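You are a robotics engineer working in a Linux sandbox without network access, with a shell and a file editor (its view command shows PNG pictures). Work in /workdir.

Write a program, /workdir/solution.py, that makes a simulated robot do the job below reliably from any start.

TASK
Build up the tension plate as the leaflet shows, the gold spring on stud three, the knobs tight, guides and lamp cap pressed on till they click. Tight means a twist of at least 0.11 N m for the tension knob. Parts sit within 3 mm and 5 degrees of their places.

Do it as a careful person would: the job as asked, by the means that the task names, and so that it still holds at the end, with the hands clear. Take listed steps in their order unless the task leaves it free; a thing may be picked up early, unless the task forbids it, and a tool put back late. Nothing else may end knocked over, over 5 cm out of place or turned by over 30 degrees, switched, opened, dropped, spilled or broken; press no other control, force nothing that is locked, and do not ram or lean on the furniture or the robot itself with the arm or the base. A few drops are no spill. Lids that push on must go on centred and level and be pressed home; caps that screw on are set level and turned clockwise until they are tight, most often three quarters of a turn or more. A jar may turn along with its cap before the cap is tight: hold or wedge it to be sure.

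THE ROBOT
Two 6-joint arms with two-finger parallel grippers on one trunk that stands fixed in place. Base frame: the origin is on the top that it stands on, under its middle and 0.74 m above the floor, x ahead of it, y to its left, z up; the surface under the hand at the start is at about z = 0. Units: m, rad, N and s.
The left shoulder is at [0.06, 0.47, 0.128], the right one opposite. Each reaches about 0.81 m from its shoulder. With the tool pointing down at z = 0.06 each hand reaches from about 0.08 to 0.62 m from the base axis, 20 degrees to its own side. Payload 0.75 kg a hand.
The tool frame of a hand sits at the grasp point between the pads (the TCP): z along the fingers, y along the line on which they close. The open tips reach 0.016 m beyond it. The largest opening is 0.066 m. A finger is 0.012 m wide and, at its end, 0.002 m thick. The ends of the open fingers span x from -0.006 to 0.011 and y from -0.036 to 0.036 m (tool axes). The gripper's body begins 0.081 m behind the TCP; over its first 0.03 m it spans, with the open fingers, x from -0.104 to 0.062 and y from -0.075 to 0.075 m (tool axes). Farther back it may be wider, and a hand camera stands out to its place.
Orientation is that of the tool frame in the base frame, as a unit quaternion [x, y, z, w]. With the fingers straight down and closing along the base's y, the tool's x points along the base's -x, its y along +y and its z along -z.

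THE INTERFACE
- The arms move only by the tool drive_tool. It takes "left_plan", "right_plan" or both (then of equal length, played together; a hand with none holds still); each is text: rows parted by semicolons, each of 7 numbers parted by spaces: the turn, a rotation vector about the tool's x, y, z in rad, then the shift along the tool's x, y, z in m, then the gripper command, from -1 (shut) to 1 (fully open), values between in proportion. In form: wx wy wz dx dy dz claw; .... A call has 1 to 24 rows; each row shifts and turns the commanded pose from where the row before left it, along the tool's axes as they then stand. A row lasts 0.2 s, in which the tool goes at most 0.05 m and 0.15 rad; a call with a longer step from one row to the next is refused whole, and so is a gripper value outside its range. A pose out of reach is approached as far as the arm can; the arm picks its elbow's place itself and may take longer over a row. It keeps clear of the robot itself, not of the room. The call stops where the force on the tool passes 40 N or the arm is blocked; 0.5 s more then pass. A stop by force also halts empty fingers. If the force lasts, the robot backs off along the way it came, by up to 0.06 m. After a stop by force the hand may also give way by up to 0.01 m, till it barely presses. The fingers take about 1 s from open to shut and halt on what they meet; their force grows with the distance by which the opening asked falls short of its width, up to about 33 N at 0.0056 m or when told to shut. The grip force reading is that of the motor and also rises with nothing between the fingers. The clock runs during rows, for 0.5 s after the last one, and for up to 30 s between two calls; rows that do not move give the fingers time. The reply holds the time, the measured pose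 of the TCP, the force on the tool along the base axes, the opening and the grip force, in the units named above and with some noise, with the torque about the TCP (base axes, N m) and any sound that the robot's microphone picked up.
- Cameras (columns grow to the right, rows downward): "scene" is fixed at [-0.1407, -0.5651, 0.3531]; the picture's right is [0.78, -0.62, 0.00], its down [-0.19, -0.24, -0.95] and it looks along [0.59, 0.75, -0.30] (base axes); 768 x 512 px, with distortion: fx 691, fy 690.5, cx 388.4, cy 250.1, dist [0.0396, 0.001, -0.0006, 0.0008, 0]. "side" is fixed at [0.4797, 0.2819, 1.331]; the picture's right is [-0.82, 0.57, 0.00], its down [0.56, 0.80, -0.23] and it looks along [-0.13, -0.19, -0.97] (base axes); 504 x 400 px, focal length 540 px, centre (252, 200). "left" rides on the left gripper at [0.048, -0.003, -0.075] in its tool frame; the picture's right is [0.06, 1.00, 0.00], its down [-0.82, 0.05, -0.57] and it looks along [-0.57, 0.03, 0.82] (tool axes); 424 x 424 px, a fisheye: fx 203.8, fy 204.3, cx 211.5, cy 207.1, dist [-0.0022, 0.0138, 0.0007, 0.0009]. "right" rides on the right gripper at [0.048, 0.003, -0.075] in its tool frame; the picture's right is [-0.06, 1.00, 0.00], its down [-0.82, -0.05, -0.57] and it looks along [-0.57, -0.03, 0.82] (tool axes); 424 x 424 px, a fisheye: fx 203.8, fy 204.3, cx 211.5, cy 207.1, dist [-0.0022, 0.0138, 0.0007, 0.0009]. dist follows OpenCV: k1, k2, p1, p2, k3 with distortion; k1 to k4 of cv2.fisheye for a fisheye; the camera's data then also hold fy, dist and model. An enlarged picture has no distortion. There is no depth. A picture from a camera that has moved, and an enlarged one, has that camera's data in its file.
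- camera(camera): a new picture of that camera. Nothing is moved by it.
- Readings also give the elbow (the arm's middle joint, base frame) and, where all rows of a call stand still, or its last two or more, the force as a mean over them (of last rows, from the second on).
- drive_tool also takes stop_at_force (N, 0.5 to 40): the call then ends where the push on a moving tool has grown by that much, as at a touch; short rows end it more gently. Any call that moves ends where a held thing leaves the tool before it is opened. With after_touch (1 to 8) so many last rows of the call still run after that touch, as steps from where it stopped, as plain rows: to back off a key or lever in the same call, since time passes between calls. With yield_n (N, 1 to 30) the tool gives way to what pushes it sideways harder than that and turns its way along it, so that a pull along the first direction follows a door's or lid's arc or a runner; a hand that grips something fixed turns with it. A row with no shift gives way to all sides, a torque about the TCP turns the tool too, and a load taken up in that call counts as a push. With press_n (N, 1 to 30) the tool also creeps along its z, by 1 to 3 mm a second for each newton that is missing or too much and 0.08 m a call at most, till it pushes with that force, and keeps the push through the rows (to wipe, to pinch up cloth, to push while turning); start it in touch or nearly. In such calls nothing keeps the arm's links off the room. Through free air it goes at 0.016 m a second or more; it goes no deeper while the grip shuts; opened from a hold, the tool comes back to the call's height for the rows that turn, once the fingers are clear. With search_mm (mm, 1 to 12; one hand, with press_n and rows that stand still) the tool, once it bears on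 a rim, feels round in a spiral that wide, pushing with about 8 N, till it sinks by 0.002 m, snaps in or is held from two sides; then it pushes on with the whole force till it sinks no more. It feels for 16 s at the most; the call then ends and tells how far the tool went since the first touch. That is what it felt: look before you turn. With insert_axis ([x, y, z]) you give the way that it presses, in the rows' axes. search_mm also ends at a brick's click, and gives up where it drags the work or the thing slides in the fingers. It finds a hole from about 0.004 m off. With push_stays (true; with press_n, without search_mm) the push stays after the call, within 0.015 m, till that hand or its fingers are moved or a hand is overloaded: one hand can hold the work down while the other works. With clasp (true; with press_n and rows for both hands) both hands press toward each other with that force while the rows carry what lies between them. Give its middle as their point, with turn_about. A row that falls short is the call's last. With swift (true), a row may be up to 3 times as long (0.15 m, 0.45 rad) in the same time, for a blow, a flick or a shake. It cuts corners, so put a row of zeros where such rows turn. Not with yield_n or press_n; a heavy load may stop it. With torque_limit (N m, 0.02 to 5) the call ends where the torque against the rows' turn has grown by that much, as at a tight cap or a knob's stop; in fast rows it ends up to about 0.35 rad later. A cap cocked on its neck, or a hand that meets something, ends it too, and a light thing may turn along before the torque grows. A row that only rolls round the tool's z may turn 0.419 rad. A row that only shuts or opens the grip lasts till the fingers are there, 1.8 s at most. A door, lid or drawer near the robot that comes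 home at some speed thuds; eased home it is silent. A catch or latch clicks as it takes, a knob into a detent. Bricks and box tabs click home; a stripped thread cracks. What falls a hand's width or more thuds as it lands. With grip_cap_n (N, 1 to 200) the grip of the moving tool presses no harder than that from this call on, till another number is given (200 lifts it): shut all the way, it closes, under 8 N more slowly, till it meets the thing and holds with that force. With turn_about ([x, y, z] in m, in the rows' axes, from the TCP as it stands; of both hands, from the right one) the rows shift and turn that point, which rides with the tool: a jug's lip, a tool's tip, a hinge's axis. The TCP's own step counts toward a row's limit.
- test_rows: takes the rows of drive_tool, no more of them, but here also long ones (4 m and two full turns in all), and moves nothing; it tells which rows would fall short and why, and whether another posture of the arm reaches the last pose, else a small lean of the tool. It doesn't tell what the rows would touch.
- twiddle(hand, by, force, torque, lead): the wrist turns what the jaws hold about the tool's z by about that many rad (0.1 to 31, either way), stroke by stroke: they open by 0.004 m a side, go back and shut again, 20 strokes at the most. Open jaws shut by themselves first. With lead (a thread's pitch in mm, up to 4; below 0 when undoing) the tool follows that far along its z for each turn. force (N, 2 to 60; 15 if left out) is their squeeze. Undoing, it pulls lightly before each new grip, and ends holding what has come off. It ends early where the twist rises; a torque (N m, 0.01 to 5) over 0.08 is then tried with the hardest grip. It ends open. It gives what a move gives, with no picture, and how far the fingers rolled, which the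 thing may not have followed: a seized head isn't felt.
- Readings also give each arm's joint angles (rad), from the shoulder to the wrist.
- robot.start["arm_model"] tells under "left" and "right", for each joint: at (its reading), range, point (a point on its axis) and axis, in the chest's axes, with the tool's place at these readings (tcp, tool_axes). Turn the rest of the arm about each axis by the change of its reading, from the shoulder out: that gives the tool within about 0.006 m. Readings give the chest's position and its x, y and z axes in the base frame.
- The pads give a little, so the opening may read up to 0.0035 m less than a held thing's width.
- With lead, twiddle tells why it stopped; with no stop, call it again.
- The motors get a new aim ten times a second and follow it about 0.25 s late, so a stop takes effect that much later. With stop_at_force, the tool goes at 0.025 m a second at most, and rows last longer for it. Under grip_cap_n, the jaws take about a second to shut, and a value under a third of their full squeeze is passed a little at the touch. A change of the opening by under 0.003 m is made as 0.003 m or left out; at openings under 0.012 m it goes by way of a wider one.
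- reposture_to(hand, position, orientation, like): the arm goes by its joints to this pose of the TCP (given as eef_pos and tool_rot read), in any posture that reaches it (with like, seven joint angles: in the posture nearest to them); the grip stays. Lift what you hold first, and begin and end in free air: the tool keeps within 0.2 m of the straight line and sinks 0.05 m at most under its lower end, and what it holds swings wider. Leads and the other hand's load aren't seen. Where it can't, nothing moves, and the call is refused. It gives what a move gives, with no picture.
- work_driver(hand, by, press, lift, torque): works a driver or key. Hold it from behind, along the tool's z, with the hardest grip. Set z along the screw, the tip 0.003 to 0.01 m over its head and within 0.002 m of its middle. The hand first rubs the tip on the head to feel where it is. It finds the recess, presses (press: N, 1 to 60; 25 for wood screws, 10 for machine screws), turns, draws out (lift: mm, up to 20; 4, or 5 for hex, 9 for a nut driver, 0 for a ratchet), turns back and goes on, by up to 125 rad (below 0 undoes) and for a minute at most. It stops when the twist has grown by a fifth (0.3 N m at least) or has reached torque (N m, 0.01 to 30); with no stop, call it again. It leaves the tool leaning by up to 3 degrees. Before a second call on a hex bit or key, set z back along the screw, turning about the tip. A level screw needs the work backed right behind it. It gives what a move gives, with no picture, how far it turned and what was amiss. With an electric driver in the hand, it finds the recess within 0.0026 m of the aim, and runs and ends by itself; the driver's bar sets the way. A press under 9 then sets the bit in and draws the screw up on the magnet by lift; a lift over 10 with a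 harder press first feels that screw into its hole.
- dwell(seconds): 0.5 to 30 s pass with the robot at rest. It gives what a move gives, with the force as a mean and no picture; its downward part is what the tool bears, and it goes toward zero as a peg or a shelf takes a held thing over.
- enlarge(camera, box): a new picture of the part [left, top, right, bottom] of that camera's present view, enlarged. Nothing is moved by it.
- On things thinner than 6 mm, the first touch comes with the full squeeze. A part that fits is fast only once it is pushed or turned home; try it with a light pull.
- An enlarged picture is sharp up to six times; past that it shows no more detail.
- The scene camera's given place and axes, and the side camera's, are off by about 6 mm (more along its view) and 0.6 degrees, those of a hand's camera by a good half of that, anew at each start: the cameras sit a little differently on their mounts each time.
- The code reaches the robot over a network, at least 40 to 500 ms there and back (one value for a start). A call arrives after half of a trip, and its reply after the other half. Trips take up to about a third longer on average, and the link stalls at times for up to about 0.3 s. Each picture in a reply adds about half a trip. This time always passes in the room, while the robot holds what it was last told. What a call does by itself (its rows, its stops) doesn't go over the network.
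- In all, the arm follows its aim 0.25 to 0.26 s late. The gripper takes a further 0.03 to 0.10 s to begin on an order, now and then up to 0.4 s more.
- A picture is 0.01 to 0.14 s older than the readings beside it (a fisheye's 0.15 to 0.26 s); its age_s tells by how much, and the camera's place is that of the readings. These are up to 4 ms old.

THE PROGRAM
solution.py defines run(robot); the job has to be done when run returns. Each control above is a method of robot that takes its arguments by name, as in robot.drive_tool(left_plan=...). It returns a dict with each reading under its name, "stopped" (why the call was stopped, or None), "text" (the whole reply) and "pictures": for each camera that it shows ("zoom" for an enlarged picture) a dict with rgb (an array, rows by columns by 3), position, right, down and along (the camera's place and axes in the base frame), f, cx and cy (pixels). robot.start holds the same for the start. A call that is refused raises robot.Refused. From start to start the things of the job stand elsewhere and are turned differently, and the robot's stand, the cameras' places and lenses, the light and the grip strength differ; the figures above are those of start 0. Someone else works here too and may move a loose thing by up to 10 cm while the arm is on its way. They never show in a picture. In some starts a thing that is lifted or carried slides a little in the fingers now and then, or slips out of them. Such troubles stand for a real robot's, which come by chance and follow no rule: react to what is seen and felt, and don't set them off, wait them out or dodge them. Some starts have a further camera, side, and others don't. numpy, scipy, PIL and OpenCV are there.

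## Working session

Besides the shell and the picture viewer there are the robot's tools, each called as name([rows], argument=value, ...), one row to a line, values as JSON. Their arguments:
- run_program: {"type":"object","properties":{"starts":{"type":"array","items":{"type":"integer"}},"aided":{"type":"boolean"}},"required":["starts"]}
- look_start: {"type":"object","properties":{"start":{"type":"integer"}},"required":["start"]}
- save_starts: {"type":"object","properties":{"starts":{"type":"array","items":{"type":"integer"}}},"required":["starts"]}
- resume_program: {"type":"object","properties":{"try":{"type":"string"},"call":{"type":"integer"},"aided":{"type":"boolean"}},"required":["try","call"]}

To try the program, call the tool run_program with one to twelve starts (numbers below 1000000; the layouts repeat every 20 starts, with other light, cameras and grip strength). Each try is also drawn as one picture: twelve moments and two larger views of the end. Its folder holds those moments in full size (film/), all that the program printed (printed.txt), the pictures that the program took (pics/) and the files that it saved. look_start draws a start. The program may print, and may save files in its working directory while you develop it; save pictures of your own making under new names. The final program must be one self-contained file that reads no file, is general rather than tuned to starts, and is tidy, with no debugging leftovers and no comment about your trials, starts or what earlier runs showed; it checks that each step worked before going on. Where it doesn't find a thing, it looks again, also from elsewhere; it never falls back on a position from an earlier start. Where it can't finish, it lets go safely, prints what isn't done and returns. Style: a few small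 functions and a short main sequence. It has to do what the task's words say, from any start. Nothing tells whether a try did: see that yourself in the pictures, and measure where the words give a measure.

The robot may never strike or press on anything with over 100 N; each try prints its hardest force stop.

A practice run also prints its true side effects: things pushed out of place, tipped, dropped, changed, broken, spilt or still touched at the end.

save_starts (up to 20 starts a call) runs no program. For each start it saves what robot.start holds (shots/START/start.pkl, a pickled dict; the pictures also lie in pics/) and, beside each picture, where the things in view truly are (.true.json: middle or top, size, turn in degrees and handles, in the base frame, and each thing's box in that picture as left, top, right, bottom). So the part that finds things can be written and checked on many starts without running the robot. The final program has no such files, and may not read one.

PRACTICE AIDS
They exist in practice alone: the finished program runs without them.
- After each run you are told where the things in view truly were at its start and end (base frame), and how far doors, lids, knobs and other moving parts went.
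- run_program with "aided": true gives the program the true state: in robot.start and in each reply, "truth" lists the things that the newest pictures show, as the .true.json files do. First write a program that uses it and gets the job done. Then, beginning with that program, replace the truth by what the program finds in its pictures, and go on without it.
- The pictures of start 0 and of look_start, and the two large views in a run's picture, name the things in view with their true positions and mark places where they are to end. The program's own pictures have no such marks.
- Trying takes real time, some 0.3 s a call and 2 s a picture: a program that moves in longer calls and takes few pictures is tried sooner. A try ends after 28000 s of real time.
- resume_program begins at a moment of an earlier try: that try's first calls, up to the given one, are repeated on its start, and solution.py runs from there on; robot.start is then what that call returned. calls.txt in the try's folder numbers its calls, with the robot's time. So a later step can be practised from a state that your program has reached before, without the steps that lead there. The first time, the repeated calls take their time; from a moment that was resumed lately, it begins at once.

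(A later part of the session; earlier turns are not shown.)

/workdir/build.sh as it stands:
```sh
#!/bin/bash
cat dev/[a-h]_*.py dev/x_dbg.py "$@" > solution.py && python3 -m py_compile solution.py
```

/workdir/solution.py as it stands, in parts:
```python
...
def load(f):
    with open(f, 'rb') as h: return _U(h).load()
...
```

run_program(starts=[304,301])

```text
start 304: the program ran to its end; ended at 1078 s after 474 calls; force stops 0; side effects: none; picture: runs/035_start304/film.png
truly, at the start (base frame, m): tension plate middle [0.355, 0.126, 0.039], turned -5.0 degrees; felt washer middle [0.279, 0.387, 0.027], turned -1.0 degrees; tension disc middle [0.349, 0.386, 0.029], turned -1.0 degrees; spring seat middle [0.419, 0.385, 0.029], turned -1.0 degrees; spring middle [0.34, -0.208, 0.03], turned -1.0 degrees; felt washer middle [0.278, 0.325, 0.027], turned -1.0 degrees; tension disc middle [0.348, 0.324, 0.029], turned -1.0 degrees; spring seat middle [0.418, 0.323, 0.029], turned -1.0 degrees; spring middle [0.342, -0.084, 0.03], turned -1.0 degrees; felt washer middle [0.277, 0.263, 0.027], turned -1.0 degrees; tension disc middle [0.347, 0.262, 0.029], turned -1.0 degrees; spring seat middle [0.417, 0.261, 0.029], turned -1.0 degrees; spring middle [0.341, -0.146, 0.03], turned -1.0 degrees; tension knob middle [0.412, -0.085, 0.031], turned -1.0 degrees; thread guide middle [0.499, -0.185, 0.012], turned 129.0 degrees; tension knob middle [0.411, -0.147, 0.031], turned -1.0 degrees
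truly, at the end (base frame, m): tension plate middle [0.355, 0.126, 0.039], turned -5.0 degrees; felt washer middle [0.279, 0.387, 0.027], turned -1.0 degrees; tension disc middle [0.349, 0.386, 0.029], turned -1.0 degrees; spring seat middle [0.419, 0.385, 0.029], turned -1.0 degrees; spring middle [0.34, -0.208, 0.03], turned -1.0 degrees; felt washer middle [0.278, 0.325, 0.027], turned -1.0 degrees; tension disc middle [0.348, 0.324, 0.029], turned -1.0 degrees; spring seat middle [0.418, 0.323, 0.029], turned -1.0 degrees; spring middle [0.342, -0.084, 0.03], turned -1.0 degrees; felt washer middle [0.277, 0.263, 0.027], turned -1.0 degrees; tension disc middle [0.347, 0.262, 0.029], turned -1.0 degrees; spring seat middle [0.417, 0.261, 0.029], turned -1.0 degrees; spring middle [0.341, -0.146, 0.03], turned -1.0 degrees; tension knob middle [0.412, -0.085, 0.031], turned -1.0 degrees; thread guide middle [0.34, 0.091, 0.034], turned 67.0 degrees; tension knob middle [0.411, -0.147, 0.031], turned -1.0 degrees
thread guide in hole 1: the thread guide could not be passed to the other hand
done: thread guide in hole 1
done: thread guide in hole 2
done: thread guide in hole 3

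start 301: the program ran to its end; ended at 1044 s after 519 calls; force stops 1, the hardest at 40 N; side effects: none; picture: runs/035_start301/film.png
truly, at the start (base frame, m): tension plate middle [0.383, 0.142, 0.039], turned -176.0 degrees; felt washer middle [0.29, 0.385, 0.027], turned -1.0 degrees; tension disc middle [0.36, 0.383, 0.029], turned -1.0 degrees; spring seat middle [0.43, 0.382, 0.029], turned -1.0 degrees; spring middle [0.351, -0.211, 0.03], turned -1.0 degrees; felt washer middle [0.289, 0.323, 0.027], turned -1.0 degrees; tension disc middle [0.359, 0.321, 0.029], turned -1.0 degrees; spring seat middle [0.429, 0.32, 0.029], turned -1.0 degrees; spring middle [0.353, -0.087, 0.03], turned -1.0 degrees; felt washer middle [0.288, 0.261, 0.027], turned -1.0 degrees; tension disc middle [0.358, 0.259, 0.029], turned -1.0 degrees; spring seat middle [0.428, 0.258, 0.029], turned -1.0 degrees; spring middle [0.352, -0.149, 0.03], turned -1.0 degrees; tension knob middle [0.423, -0.088, 0.031], turned -1.0 degrees; thread guide middle [0.209, 0.021, 0.012], turned 125.0 degrees; tension knob middle [0.422, -0.15, 0.031], turned -1.0 degrees
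truly, at the end (base frame, m): tension plate middle [0.384, 0.142, 0.039], turned -176.0 degrees; felt washer middle [0.29, 0.384, 0.027], turned -1.0 degrees; tension disc middle [0.36, 0.383, 0.029], turned -1.0 degrees; spring seat middle [0.43, 0.382, 0.029], turned -1.0 degrees; spring middle [0.351, -0.211, 0.03], turned -1.0 degrees; felt washer middle [0.289, 0.322, 0.027], turned -1.0 degrees; tension disc middle [0.359, 0.321, 0.029], turned -1.0 degrees; spring seat middle [0.429, 0.32, 0.029], turned -1.0 degrees; spring middle [0.353, -0.087, 0.03], turned -1.0 degrees; felt washer middle [0.288, 0.26, 0.027], turned -1.0 degrees; tension disc middle [0.358, 0.259, 0.029], turned -1.0 degrees; spring seat middle [0.428, 0.258, 0.029], turned -1.0 degrees; spring middle [0.352, -0.149, 0.03], turned -1.0 degrees; tension knob middle [0.423, -0.088, 0.031], turned -1.0 degrees; thread guide middle [0.459, 0.183, 0.034], turned -86.0 degrees; tension knob middle [0.422, -0.15, 0.031], turned -1.0 degrees
thread guide in hole 1: the thread guide could not be passed to the other hand
done: thread guide in hole 1
done: thread guide in hole 2
done: thread guide in hole 3
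```

```bash
cd /workdir; for r in 035_start304 035_start301; do echo == $r; grep -v " plate \[\|fits\|tone" runs/$r/dbg.txt | cut -c1-210; done
```

```text
== 035_start304
[96 259] parts 19 guide:238,-278 spring:345,-90 guide:205,-22 washer:285,259 spring:338,-211 disc:360,381 gold:341,-152 seat:427,255 disc:358,319 knob:411,-214 cap:282,-20 knob:416,-92 washer:289,384 washer:287
[103 275] measured thread guide spot [205.   -21.58  13.  ] middle [204.77 -22.52  15.49] axis [0.08 1.   0.  ] 0.65
[103 275]  route 0.1 right -90 left 0 least 0.1
[106 289]   grasp right lean 0 stretch 0.473 moved [-0.66 -0.16 -0.26] 0.63
[112 298]    at [ 0.35 -1.41 -1.9 ] False
[115 303]    load thread guide [1.84 0.22 9.64] change [-0.41  0.22  0.62  0.03  0.56  0.  ] 0.38 0.0046
[118 311]    load thread guide [1.81 0.24 9.61] change [-0.03  0.02  0.03  0.01  0.17  0.  ] 0.41 0.0046
[123 322]    offered [ 2.46 -0.58 -0.83 -1.31 -0.46 -0.  ] 0.75
[125 328]   grasp left lean 18 stretch 0.487 moved [ 0.79 -0.15 -0.06] 0.86
[130 336]    at [-0.05 -0.39 -0.97] False
[131 338]    AGAIN 0.0149
[134 343]   grasp left lean 18 stretch 0.489 moved [ 0.45 -0.28 -0.02] 0.78
[139 351]    at [-0.18 -0.28 -0.27] False
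[140 353]    AGAIN 0.0144
[143 358]   grasp left lean 18 stretch 0.49 moved [ 0.31 -0.28 -0.01] 0.76
[148 366]    at [-0.22 -0.46 -0.03] False
[149 368]    AGAIN 0.0139
[150 370] TROUBLE thread guide in hole 1 the thread guide could not be passed to the other hand 
[162 416]    touch [239.01   6.11  15.47] [-0.8, -0.7, -0.3] STOP
[163 418]    touch [239.8    8.15  15.5 ] [-0.8, 0.5, 0.4] STOP
[173 440]   inspect thread guide left [ 1.73  2.63  0.05 -0.2  -0.1  -0.  ] 0.07
[207 512] parts 20 guide:238,-278 disc:356,257 spring:346,-89 disc:358,319 washer:288,321 spring:340,-212 washer:285,259 guide:233,20 disc:361,381 gold:343,-152 seat:427,254 knob:412,-214 seat:429,317 knob:416,
[214 529] measured thread guide spot [232.5   20.47  13.  ] middle [234.28  20.85  13.15] axis [-0.5   0.86  0.  ] 0.64
[214 529]  route 0.1 right -90 left 0 least 0.1
[219 550]   grasp right lean 0 stretch 0.525 moved [-1.11 -0.85  0.14] 0.64
[225 559]    at [-0.9  -0.88 -1.82] False
[228 564]    load thread guide [ 3.57  0.21 10.84] change [-0.65  0.21  0.98 -0.12 -0.78 -0.  ] 0.43 0.0048
[231 572]    load thread guide [ 3.67  0.21 10.89] change [ 0.05 -0.   -0.1  -0.22  0.05 -0.  ] 0.41 0.0046
[236 583]    offered [ 0.99 -0.62 -1.62  0.09  0.79 -0.  ] 0.73
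[238 589]   grasp left lean 17 stretch 0.494 moved [ 0.4   0.25 -0.  ] 0.86
[243 597]    at [0.3 0.3 0. ] False
[249 613]    load thread guide [ 3.62  0.02 31.38] change [-0.47  0.02 -0.07 -0.17  1.98  0.  ] 0.56 0.0115
[249 613]   insert left cost 1.0 stretch 0.457 lean 1
[255 623]    load thread guide [ 3.84 -0.05 31.43] change [-0.22 -0.07 -0.06 -0.17  0.92  0.  ] 0.35 0.0115
[260 632]    felt [ 4.73 -4.94 -1.96] []
[267 644]    gate [-0.23 -0.08  2.02] tilt [-0.42 -1.39]
[270 648]    down [ 0.44 -0.98 -4.28] of 9.2 [0.1, 2.5, 10.5] []
[270 648]    down [ 0.44 -0.98 -4.28] of 9.2 [0.1, 2.5, 10.5] []
[270 648]    down [ 0.44 -0.98 -4.28] of 9.2 [0.1, 2.5, 10.5] []
[271 650]    press 8 [278.64  93.58  25.21] [ 0.2  -0.5   9.3   0.1  -0.04 -0.08] []
[272 652]    press 13 [278.68  93.68  25.21] [ 0.2  -0.1  12.1   0.05 -0.06 -0.08] []
[273 655]    press 18 [278.96  93.7   24.46] [-1.3   0.7  16.   -0.03 -0.05 -0.05] []
[274 657]    press 23 [278.86  94.04  24.01] [-0.4   0.2  18.7   0.07 -0.09 -0.08] []
[275 659]    press 28 [279.07  93.93  19.9 ] [ 2.1  -3.5  23.8   0.03 -0.19 -0.08] ['heard: snap']
[284 674]   inspect thread guide left [-0.15 -0.41 -0.06 -1.69 -0.96 -0.  ] 0.65
[284 674]     pin [[0.01 0.01]]
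[284 674] DONE; next thread guide in hole 2 real 610 cpu 29
[291 689]     pin [[0.02 0.36 0.1 ]]
[291 689] measured thread guide spot [368.21 280.11  13.  ] middle [358.23 267.47  30.56] axis [0. 0. 1.] 0.16
[300 718] measured thread guide spot [ 497.71 -194.12   13.  ] middle [ 498.22 -193.28   14.85] axis [-0.8 -0.6 -0. ] 0.6
[300 718]  route 14.3 right 70 left 0 least 6.4
[302 725]   grasp right lean 25 stretch 0.469 moved [-0.13 -0.17 -0.09] 0.77
[308 734]    at [-0.43 -1.65 -2.63] False
[311 739]    load thread guide [ 2.73  0.15 13.35] change [-0.09  0.15 -0.03 -0.61  0.41  0.  ] 0.74 0.0046
[314 749]    load thread guide [ 2.73  0.15 13.39] change [-0.04  0.   -0.02  0.05  0.08 -0.  ] 0.85 0.0046
[319 759]    offered [-4.38 -1.59 -0.75  0.4  -0.65  0.  ] 0.75
[323 773]   grasp left lean 26 stretch 0.462 moved [-0.12  1.03 -0.05] 0.74
[328 781]    at [-0.38  0.14 -0.41] False
[329 783]    AGAIN 0.0154
[332 788]   grasp left lean 26 stretch 0.462 moved [-0.11  0.26 -0.01] 0.71
[338 797]    at [-0.55 -0.51 -0.41] False
[339 799]    AGAIN 0.0156
[342 804]   grasp left lean 26 stretch 0.463 moved [-0.44  0.43  0.05] 0.68
[347 812]    at [-0.21 -0.07  0.48] False
[353 828]    load thread guide [ 3.    0.01 27.99] change [ 0.06  0.01 -0.06  0.12 -1.08  0.  ] 0.49 0.0115
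[353 828]   insert left cost 0.9 stretch 0.504 lean 2
[359 842]    load thread guide [ 2.97  0.04 28.03] change [ 0.03  0.03 -0.05  0.19  0.01 -0.  ] 0.37 0.0115
[364 852]    felt [ 6.38 -4.25  1.63] []
[371 863]    gate [ 0.64 -0.01  2.06] tilt [-0.22 -0.37]
[374 868]    down [ 0.06 -1.31 -4.29] of 9.2 [-0.3, 1.2, 8.9] []
[374 868]    down [ 0.06 -1.31 -4.29] of 9.2 [-0.3, 1.2, 8.9] []
[374 868]    down [ 0.06 -1.31 -4.29] of 9.2 [-0.3, 1.2, 8.9] []
[375 870]    press 8 [344.38  86.2   26.18] [ 0.7  -0.8   7.3   0.   -0.09  0.01] []
[376 872]    press 13 [344.01  86.55  25.79] [-1.4  -0.3  10.6   0.   -0.03  0.03] []
[377 874]    press 18 [344.46  86.64  25.03] [ 0.   -0.7  15.5   0.01 -0.05 -0.01] []
[378 876]    press 23 [344.51  86.86  20.79] [ 1.7  -0.4  18.6  -0.01 -0.09  0.05] ['heard: snap']
[386 891]   inspect thread guide left [ 0.72  0.34 -1.87  0.37 -0.71  0.  ] 0.7
[386 891]     pin [[0.02 0.03]]
[386 891] DONE; next thread guide in hole 3 real 899 cpu 39
[394 911] measured thread guide spot [ 238.29 -277.57   13.  ] middle [ 238.51 -277.79    8.82] axis [ 1.    0.06 -0.  ] 0.67
[394 911]  route 2.0 right -90 left 0 least 1.9
[397 922]   grasp right lean 0 stretch 0.273 moved [-0.65  0.4  -0.46] 0.86
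[402 930]    at [-0.43  0.38  0.35] False
[405 935]    load thread guide [ 4.27  0.23 11.5 ] change [-0.04  0.23  0.08  0.7   0.2  -0.  ] 0.39 0.0046
[408 946]    load thread guide [ 4.3   0.27 11.52] change [ 0.02  0.04 -0.04 -0.13 -0.27 -0.  ] 0.41 0.0046
[413 956]    offered [ 4.16 -1.57 -0.01 -0.51  0.46 -0.  ] 0.77
[415 963]   grasp left lean 20 stretch 0.476 moved [0.01 0.67 0.02] 0.78
[420 971]    at [ 0.62  0.08 -0.57] False
[421 973]    AGAIN 0.0149
[424 978]   grasp left lean 20 stretch 0.476 moved [-0.17  0.69  0.02] 0.75
[429 986]    at [ 0.12  0.41 -0.71] False
[435 1002]    load thread guide [ 4.22  0.07 27.16] change [ 0.08  0.07  0.01  0.43 -0.45  0.  ] 0.53 0.0115
[435 1002]   insert left cost 3.9 stretch 0.549 lean 1
[441 1012]    load thread guide [ 4.06  0.06 27.13] change [ 0.16 -0.01  0.02  0.17 -0.2  -0.  ] 0.42 0.0115
[446 1022]    felt [ 4.55 -0.53  0.48] []
[453 1033]    gate [-0.35 -1.14  2.81] tilt [ 0.17 -0.36]
[456 1037]    down [ 0.61 -1.65 -2.81] of 9.2 [0.9, -2.3, 8.6] []
[456 1037]    down [ 0.61 -1.65 -2.81] of 9.2 [0.9, -2.3, 8.6] []
[456 1037]    down [ 0.61 -1.65 -2.81] of 9.2 [0.9, -2.3, 8.6] []
[457 1039]    press 8 [410.01  79.03  28.15] [ 1.1   0.5   8.6   0.08 -0.01  0.02] []
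[458 1041]    press 13 [410.01  78.97  28.14] [-0.3   0.4   7.7   0.   -0.1   0.01] []
[459 1043]    press 18 [409.85  79.17  26.57] [-0.2  -1.7  15.3   0.03 -0.1  -0.05] []
[460 1046]    press 23 [410.22  79.4   25.98] [ 0.1  -0.1  20.1   0.04 -0.12 -0.07] []
[461 1048]    press 28 [410.18  79.4   25.02] [ 0.2  -0.7  25.7   0.11 -0.14  0.01] []
[462 1050]    press 32 [410.04  79.53  22.19] [-1.4   1.6  35.7   0.01  0.14 -0.04] ['heard: snap']
[471 1065]   inspect thread guide left [-0.56 -0.1  -0.08 -0.   -0.38  0.  ] 0.79
[471 1065]     pin [[0.02 0.01]]
[471 1065] DONE; next [] real 1170 cpu 45
[474 1078] DONE; next [] real 1176 cpu 45
== 035_start301
[93 224] parts 19 disc:367,254 spring:355,-92 guide:257,-267 guide:211,17 spring:351,-214 washer:296,257 disc:369,316 disc:371,378 gold:353,-155 knob:422,-217 seat:438,251 washer:298,318 knob:426,-95 washer:300
[101 244] measured thread guide spot [210.61  17.11  13.  ] middle [211.75  17.68  13.96] axis [-0.83 -0.56  0.  ] 0.59
[101 244]  route 0.0 right -90 left 0 least 0.0
[106 265]   grasp right lean 0 stretch 0.527 moved [ 1.24  0.4  -0.8 ] 0.65
[112 272]    at [-0.54 -0.67 -2.79] False
[115 277]    load thread guide [ 5.18 -0.09  9.58] change [ 0.08 -0.09 -0.06  0.07  1.23 -0.  ] 0.47 0.0047
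[118 284]    load thread guide [ 5.2  -0.11  9.57] change [-0.01 -0.01 -0.01  0.03  0.49  0.  ] 0.42 0.0047
[123 293]    offered [-0.63 -0.94  2.17  0.27 -2.23  0.  ] 0.78
[125 299]   grasp left lean 18 stretch 0.491 moved [-0.42  0.03  0.06] 0.78
[131 306]    at [-0.51  0.72 -2.08] False
[132 308]    AGAIN 0.013
[135 312]   grasp left lean 18 stretch 0.492 moved [ 0.79 -0.71 -0.07] 0.8
[141 319]    at [ 1.23 -0.05 -0.38] False
[142 321]    AGAIN 0.0162
[145 325]   grasp left lean 18 stretch 0.494 moved [ 0.18 -0.06 -0.03] 0.76
[151 332]    at [-0.02  0.86 -0.56] False
[152 334]    AGAIN 0.0142
[153 336] TROUBLE thread guide in hole 1 the thread guide could not be passed to the other hand 
[168 386]    touch [266.11  -4.87  13.16] [-0.5, -1.1, 0.0] STOP
[169 388]    touch [266.98  -3.71  12.82] [-0.2, 0.0, 0.4] STOP
[179 407]   inspect thread guide left [ 2.18  2.01  6.65 -0.04  0.65 -0.  ] 0.07
[213 467] parts 20 spring:357,-92 disc:367,254 guide:256,-267 disc:369,316 washer:299,318 spring:351,-214 gold:352,-155 washer:296,256 guide:258,8 disc:371,378 knob:423,-217 washer:301,380 knob:427,-95 seat:438
[220 482] measured thread guide spot [257.87   8.32  13.  ] middle [258.9    7.88  14.73] axis [-0.5   0.86  0.  ] 0.67
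[220 482]  route 0.0 right -90 left 0 least 0.0
[225 501]   grasp right lean 0 stretch 0.522 moved [ 0.51 -0.39 -0.69] 0.7
[231 509]    at [-0.83 -0.73 -3.09] False
[234 513]    load thread guide [ 4.71 -0.06  9.12] change [ 0.06 -0.06  0.02 -0.63  2.04  0.  ] 0.38 0.0047
[237 520]    load thread guide [ 4.68 -0.14  9.11] change [-0.01 -0.09  0.03 -0.47  0.65  0.  ] 0.38 0.0047
[242 529]    offered [-0.11 -0.87  2.71  0.81 -2.12  0.  ] 0.79
[244 534]   grasp left lean 17 stretch 0.495 moved [-0.31 -0.21  0.03] 0.82
[250 541]    at [ 0.46  0.77 -2.05] False
[256 556]    load thread guide [ 4.94  0.13 28.44] change [-0.33  0.13 -0.17  0.16  0.13 -0.  ] 0.53 0.0115
[256 556]   insert left cost 0.4 stretch 0.521 lean 1
[263 571]    load thread guide [ 5.14  0.15 28.58] change [-0.2   0.02 -0.14  0.1   0.88 -0.  ] 0.49 0.0115
[268 578]    felt [-2.64 -0.36 -0.94] []
[274 586]    gate [0.29 0.55 0.31] tilt [-0.03  1.06]
[278 590]    down [ 0.06 -0.   -5.94] of 9.2 [-3.6, 2.6, 13.4] []
[278 590]    down [ 0.06 -0.   -5.94] of 9.2 [-3.6, 2.6, 13.4] []
[278 590]    down [ 0.06 -0.   -5.94] of 9.2 [-3.6, 2.6, 13.4] []
[279 592]    press 8 [465.56 175.32  24.06] [-0.7  -0.2   7.6  -0.04 -0.03  0.03] []
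[280 594]    press 13 [465.4  175.58  22.79] [ 0.8   0.4   9.7  -0.04 -0.05  0.  ] []
[281 596]    press 18 [465.43 175.55  21.03] [ 0.4  -1.6  15.7  -0.12 -0.05  0.04] ['heard: snap']
[291 612]   inspect thread guide left [ 0.71  0.32 -0.37  0.55  0.77  0.  ] 0.81
[291 612]     pin [[0.02 0.01]]
[291 612] DONE; next thread guide in hole 2 real 591 cpu 31
[300 634] measured thread guide spot [ 517.23 -234.31   13.  ] middle [ 516.99 -233.76   13.78] axis [-0.34 -0.94  0.  ] 0.67
[300 634]  route inf left -180 right -180 least 6.6
[303 646]  relay 12 13.6 right 3 -175 [-0.5   0.87  0.    0.27 -0.    0.01]
[307 662]   grasp right lean 15 stretch 0.485 moved [ 0.21 -0.43  0.02] 0.66
[313 669]    at [-1.14  0.92 -0.93] False
[316 673]    load thread guide [  5.86 -13.7   12.89] change [-0.36  0.18 -0.25  0.22  0.68 -0.  ] 0.54 0.0259
[319 686]    touch [267.17   0.83  12.77] [0.1, -0.3, -0.1] STOP
[320 688]    touch [266.39  -1.32  12.89] [-0.5, -0.1, -0.3] STOP
[330 708] measured thread guide spot [259.67  10.33  12.79] middle [259.98  10.49  15.1 ] axis [-0.5   0.87 -0.  ] 0.69
[330 708]  route 0.0 right -90 left 0 least 0.0
[335 727]   grasp right lean 0 stretch 0.525 moved [ 0.79 -1.39 -1.33] 0.76
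[341 735]    at [-1.25 -0.74 -0.76] False
[344 739]    load thread guide [ 2.95 -0.12 10.38] change [-0.71 -0.12  1.31 -0.32  1.59  0.  ] 0.34 0.0047
[347 746]    load thread guide [ 2.88 -0.09 10.38] change [ 0.01  0.03  0.07 -0.93  0.49  0.  ] 0.37 0.0047
[352 755]    offered [ 0.97 -1.07  3.02 -0.1  -1.76  0.01] 0.71
[354 761]   grasp left lean 18 stretch 0.492 moved [-0.07 -0.17  0.01] 0.81
[359 766]    at [ 0.21  0.28 -0.4 ] False
[360 768]    AGAIN 0.014
[363 772]   grasp left lean 18 stretch 0.493 moved [ 0.11 -0.62 -0.04] 0.81
[368 778]    at [ 0.32  0.18 -0.05] False
[374 793]    load thread guide [ 2.97  0.12 25.93] change [-0.32  0.12 -0.12 -0.05 -0.05  0.  ] 0.57 0.0115
[374 793]   insert left cost 1.6 stretch 0.475 lean 1
[379 799]    load thread guide [ 3.12  0.11 26.  ] change [-0.15 -0.01 -0.07 -0.19  0.72  0.  ] 0.42 0.0115
[384 806]    felt [ 7.25 -4.25 -1.06] []
[391 816]    gate [-1.25  0.12  0.45] tilt [ 0.43 -1.25]
[395 820]    down [-0.27 -0.72 -4.82] of 7.5 [-1.7, 2.2, 12.8] []
[395 820]    down [-0.27 -0.72 -4.82] of 7.5 [-1.7, 2.2, 12.8] []
[395 820]    down [-0.27 -0.72 -4.82] of 7.5 [-1.7, 2.2, 12.8] []
[396 822]    press 8 [399.93 171.85  25.03] [ 0.6  -1.1   8.5   0.06  0.   -0.05] []
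[397 824]    press 13 [399.99 171.8   24.97] [-2.2   1.1   8.6   0.06 -0.09  0.02] []
[398 826]    press 18 [400.   172.1   24.17] [ 0.1  -0.9  18.1   0.05 -0.11 -0.01] []
[399 827]    press 23 [400.02 172.05  23.69] [ 1.2   0.5  22.2   0.03  0.08 -0.04] []
[400 829]    press 28 [400.02 172.05  23.69] [ 0.1  -0.1  29.9   0.1   0.18 -0.01] []
[401 831]    press 32 [400.02 172.05  23.69] [ 0.1   0.5  28.1   0.05  0.05 -0.03] []
[411 846]   inspect thread guide left [ 0.63  0.4   2.61 -0.1   0.41  0.  ] 0.81
[411 846]     pin [[0.01 0.02]]
[420 861]    top left lean 1 [1.52 0.8  6.25] [-1.6  -0.4   0.2  -0.04 -0.09 -0.06]
[421 863]    press 8 [401.98 173.68  52.86] [ 0.8   0.1   8.5   0.01 -0.04 -0.06] []
[422 865]    press 13 [401.78 173.68  52.86] [ 0.2  -0.9   9.   -0.03 -0.07 -0.08] []
[423 866]    press 18 [402.09 173.45  49.86] [-0.2  -0.3  15.4   0.11 -0.09 -0.03] ['heard: snap']
[431 878]   inspect thread guide left [ 0.78  0.32 -0.66 -0.6  -1.31 -0.  ] 0.81
[431 878]     pin [[0.01 0.02]]
[431 878] DONE; next thread guide in hole 3 real 955 cpu 45
[439 895] measured thread guide spot [ 256.44 -266.96   13.  ] middle [ 257.36 -267.69   13.26] axis [-0.09  1.   -0.  ] 0.7
[439 895]  route 1.9 right -90 left 0 least 1.9
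[443 909]   grasp right lean 0 stretch 0.294 moved [-0.22  0.24  0.06] 0.82
[448 915]    at [ 0.33 -0.49 -0.05] False
[451 919]    load thread guide [ 4.04 -0.14 11.59] change [ 0.03 -0.14 -0.03 -0.86  0.49  0.  ] 0.43 0.0047
[454 927]    load thread guide [ 4.05 -0.19 11.6 ] change [ 0.01 -0.05 -0.02 -0.19 -0.06  0.  ] 0.41 0.0047
[459 936]    offered [ 0.32 -1.66  2.32  0.57 -0.36 -0.  ] 0.79
[461 941]   grasp left lean 18 stretch 0.487 moved [-0.72  0.39  0.08] 0.82
[466 948]    at [-0.03  0.46 -0.26] False
[467 949]    AGAIN 0.0153
[470 953]   grasp left lean 18 stretch 0.487 moved [-0.24  0.46  0.04] 0.78
[475 960]    at [-0.13 -0.17 -0.58] False
[481 974]    load thread guide [ 3.09  0.13 27.21] change [ 0.56  0.13  0.17  0.2  -0.88  0.  ] 0.66 0.0115
[481 974]   insert left cost 3.6 stretch 0.422 lean 2
[488 990]    load thread guide [ 3.02  0.16 27.26] change [ 0.07  0.04 -0.05  0.12 -0.08  0.  ] 0.59 0.0115
[493 997]    felt [-4.32 -0.49  0.96] []
[500 1007]    gate [ 0.33  1.19 -0.05] tilt [-0.15  0.61]
[503 1010]    down [-0.49 -0.09 -5.36] of 9.2 [-3.2, 3.8, 12.2] []
[503 1010]    down [-0.49 -0.09 -5.36] of 9.2 [-3.2, 3.8, 12.2] []
[503 1010]    down [-0.49 -0.09 -5.36] of 9.2 [-3.2, 3.8, 12.2] []
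[504 1012]    press 8 [333.71 169.34  24.15] [-0.8  -0.4   9.   -0.04 -0.03  0.  ] []
[505 1014]    press 13 [333.69 169.43  24.14] [ 0.1  -0.1  10.6  -0.07 -0.12 -0.03] []
[506 1015]    press 18 [333.81 169.41  20.78] [ 2.7  -3.   14.1  -0.07 -0.05  0.02] ['heard: snap']
[516 1033]   inspect thread guide left [ 0.78  0.23 -0.65  1.57  0.71  0.  ] 0.75
[516 1033]     pin [[0.01 0.02]]
[516 1033] DONE; next [] real 1172 cpu 51
[519 1044] DONE; next [] real 1178 cpu 51
```

```bash
cd /workdir && ./build.sh && rm -rf tmp/dev_bak9 && cp -r dev tmp/dev_bak9 && cp solution.py tmp/solution_036.py && python3 - <<'EOF'
import pickle
for n,name,kw,r in pickle.load(open('runs/035_start301/log.pkl','rb')):
    if r.get('stopped') and 'asked' not in r['stopped']: print(n,r['stopped'][:200])
EOF
```

```text
402 stopped in row 6 (left hand): the force on the tool passed its limit at 40 N (the readings are from after the stop); the commanded pose is now the measured one
```

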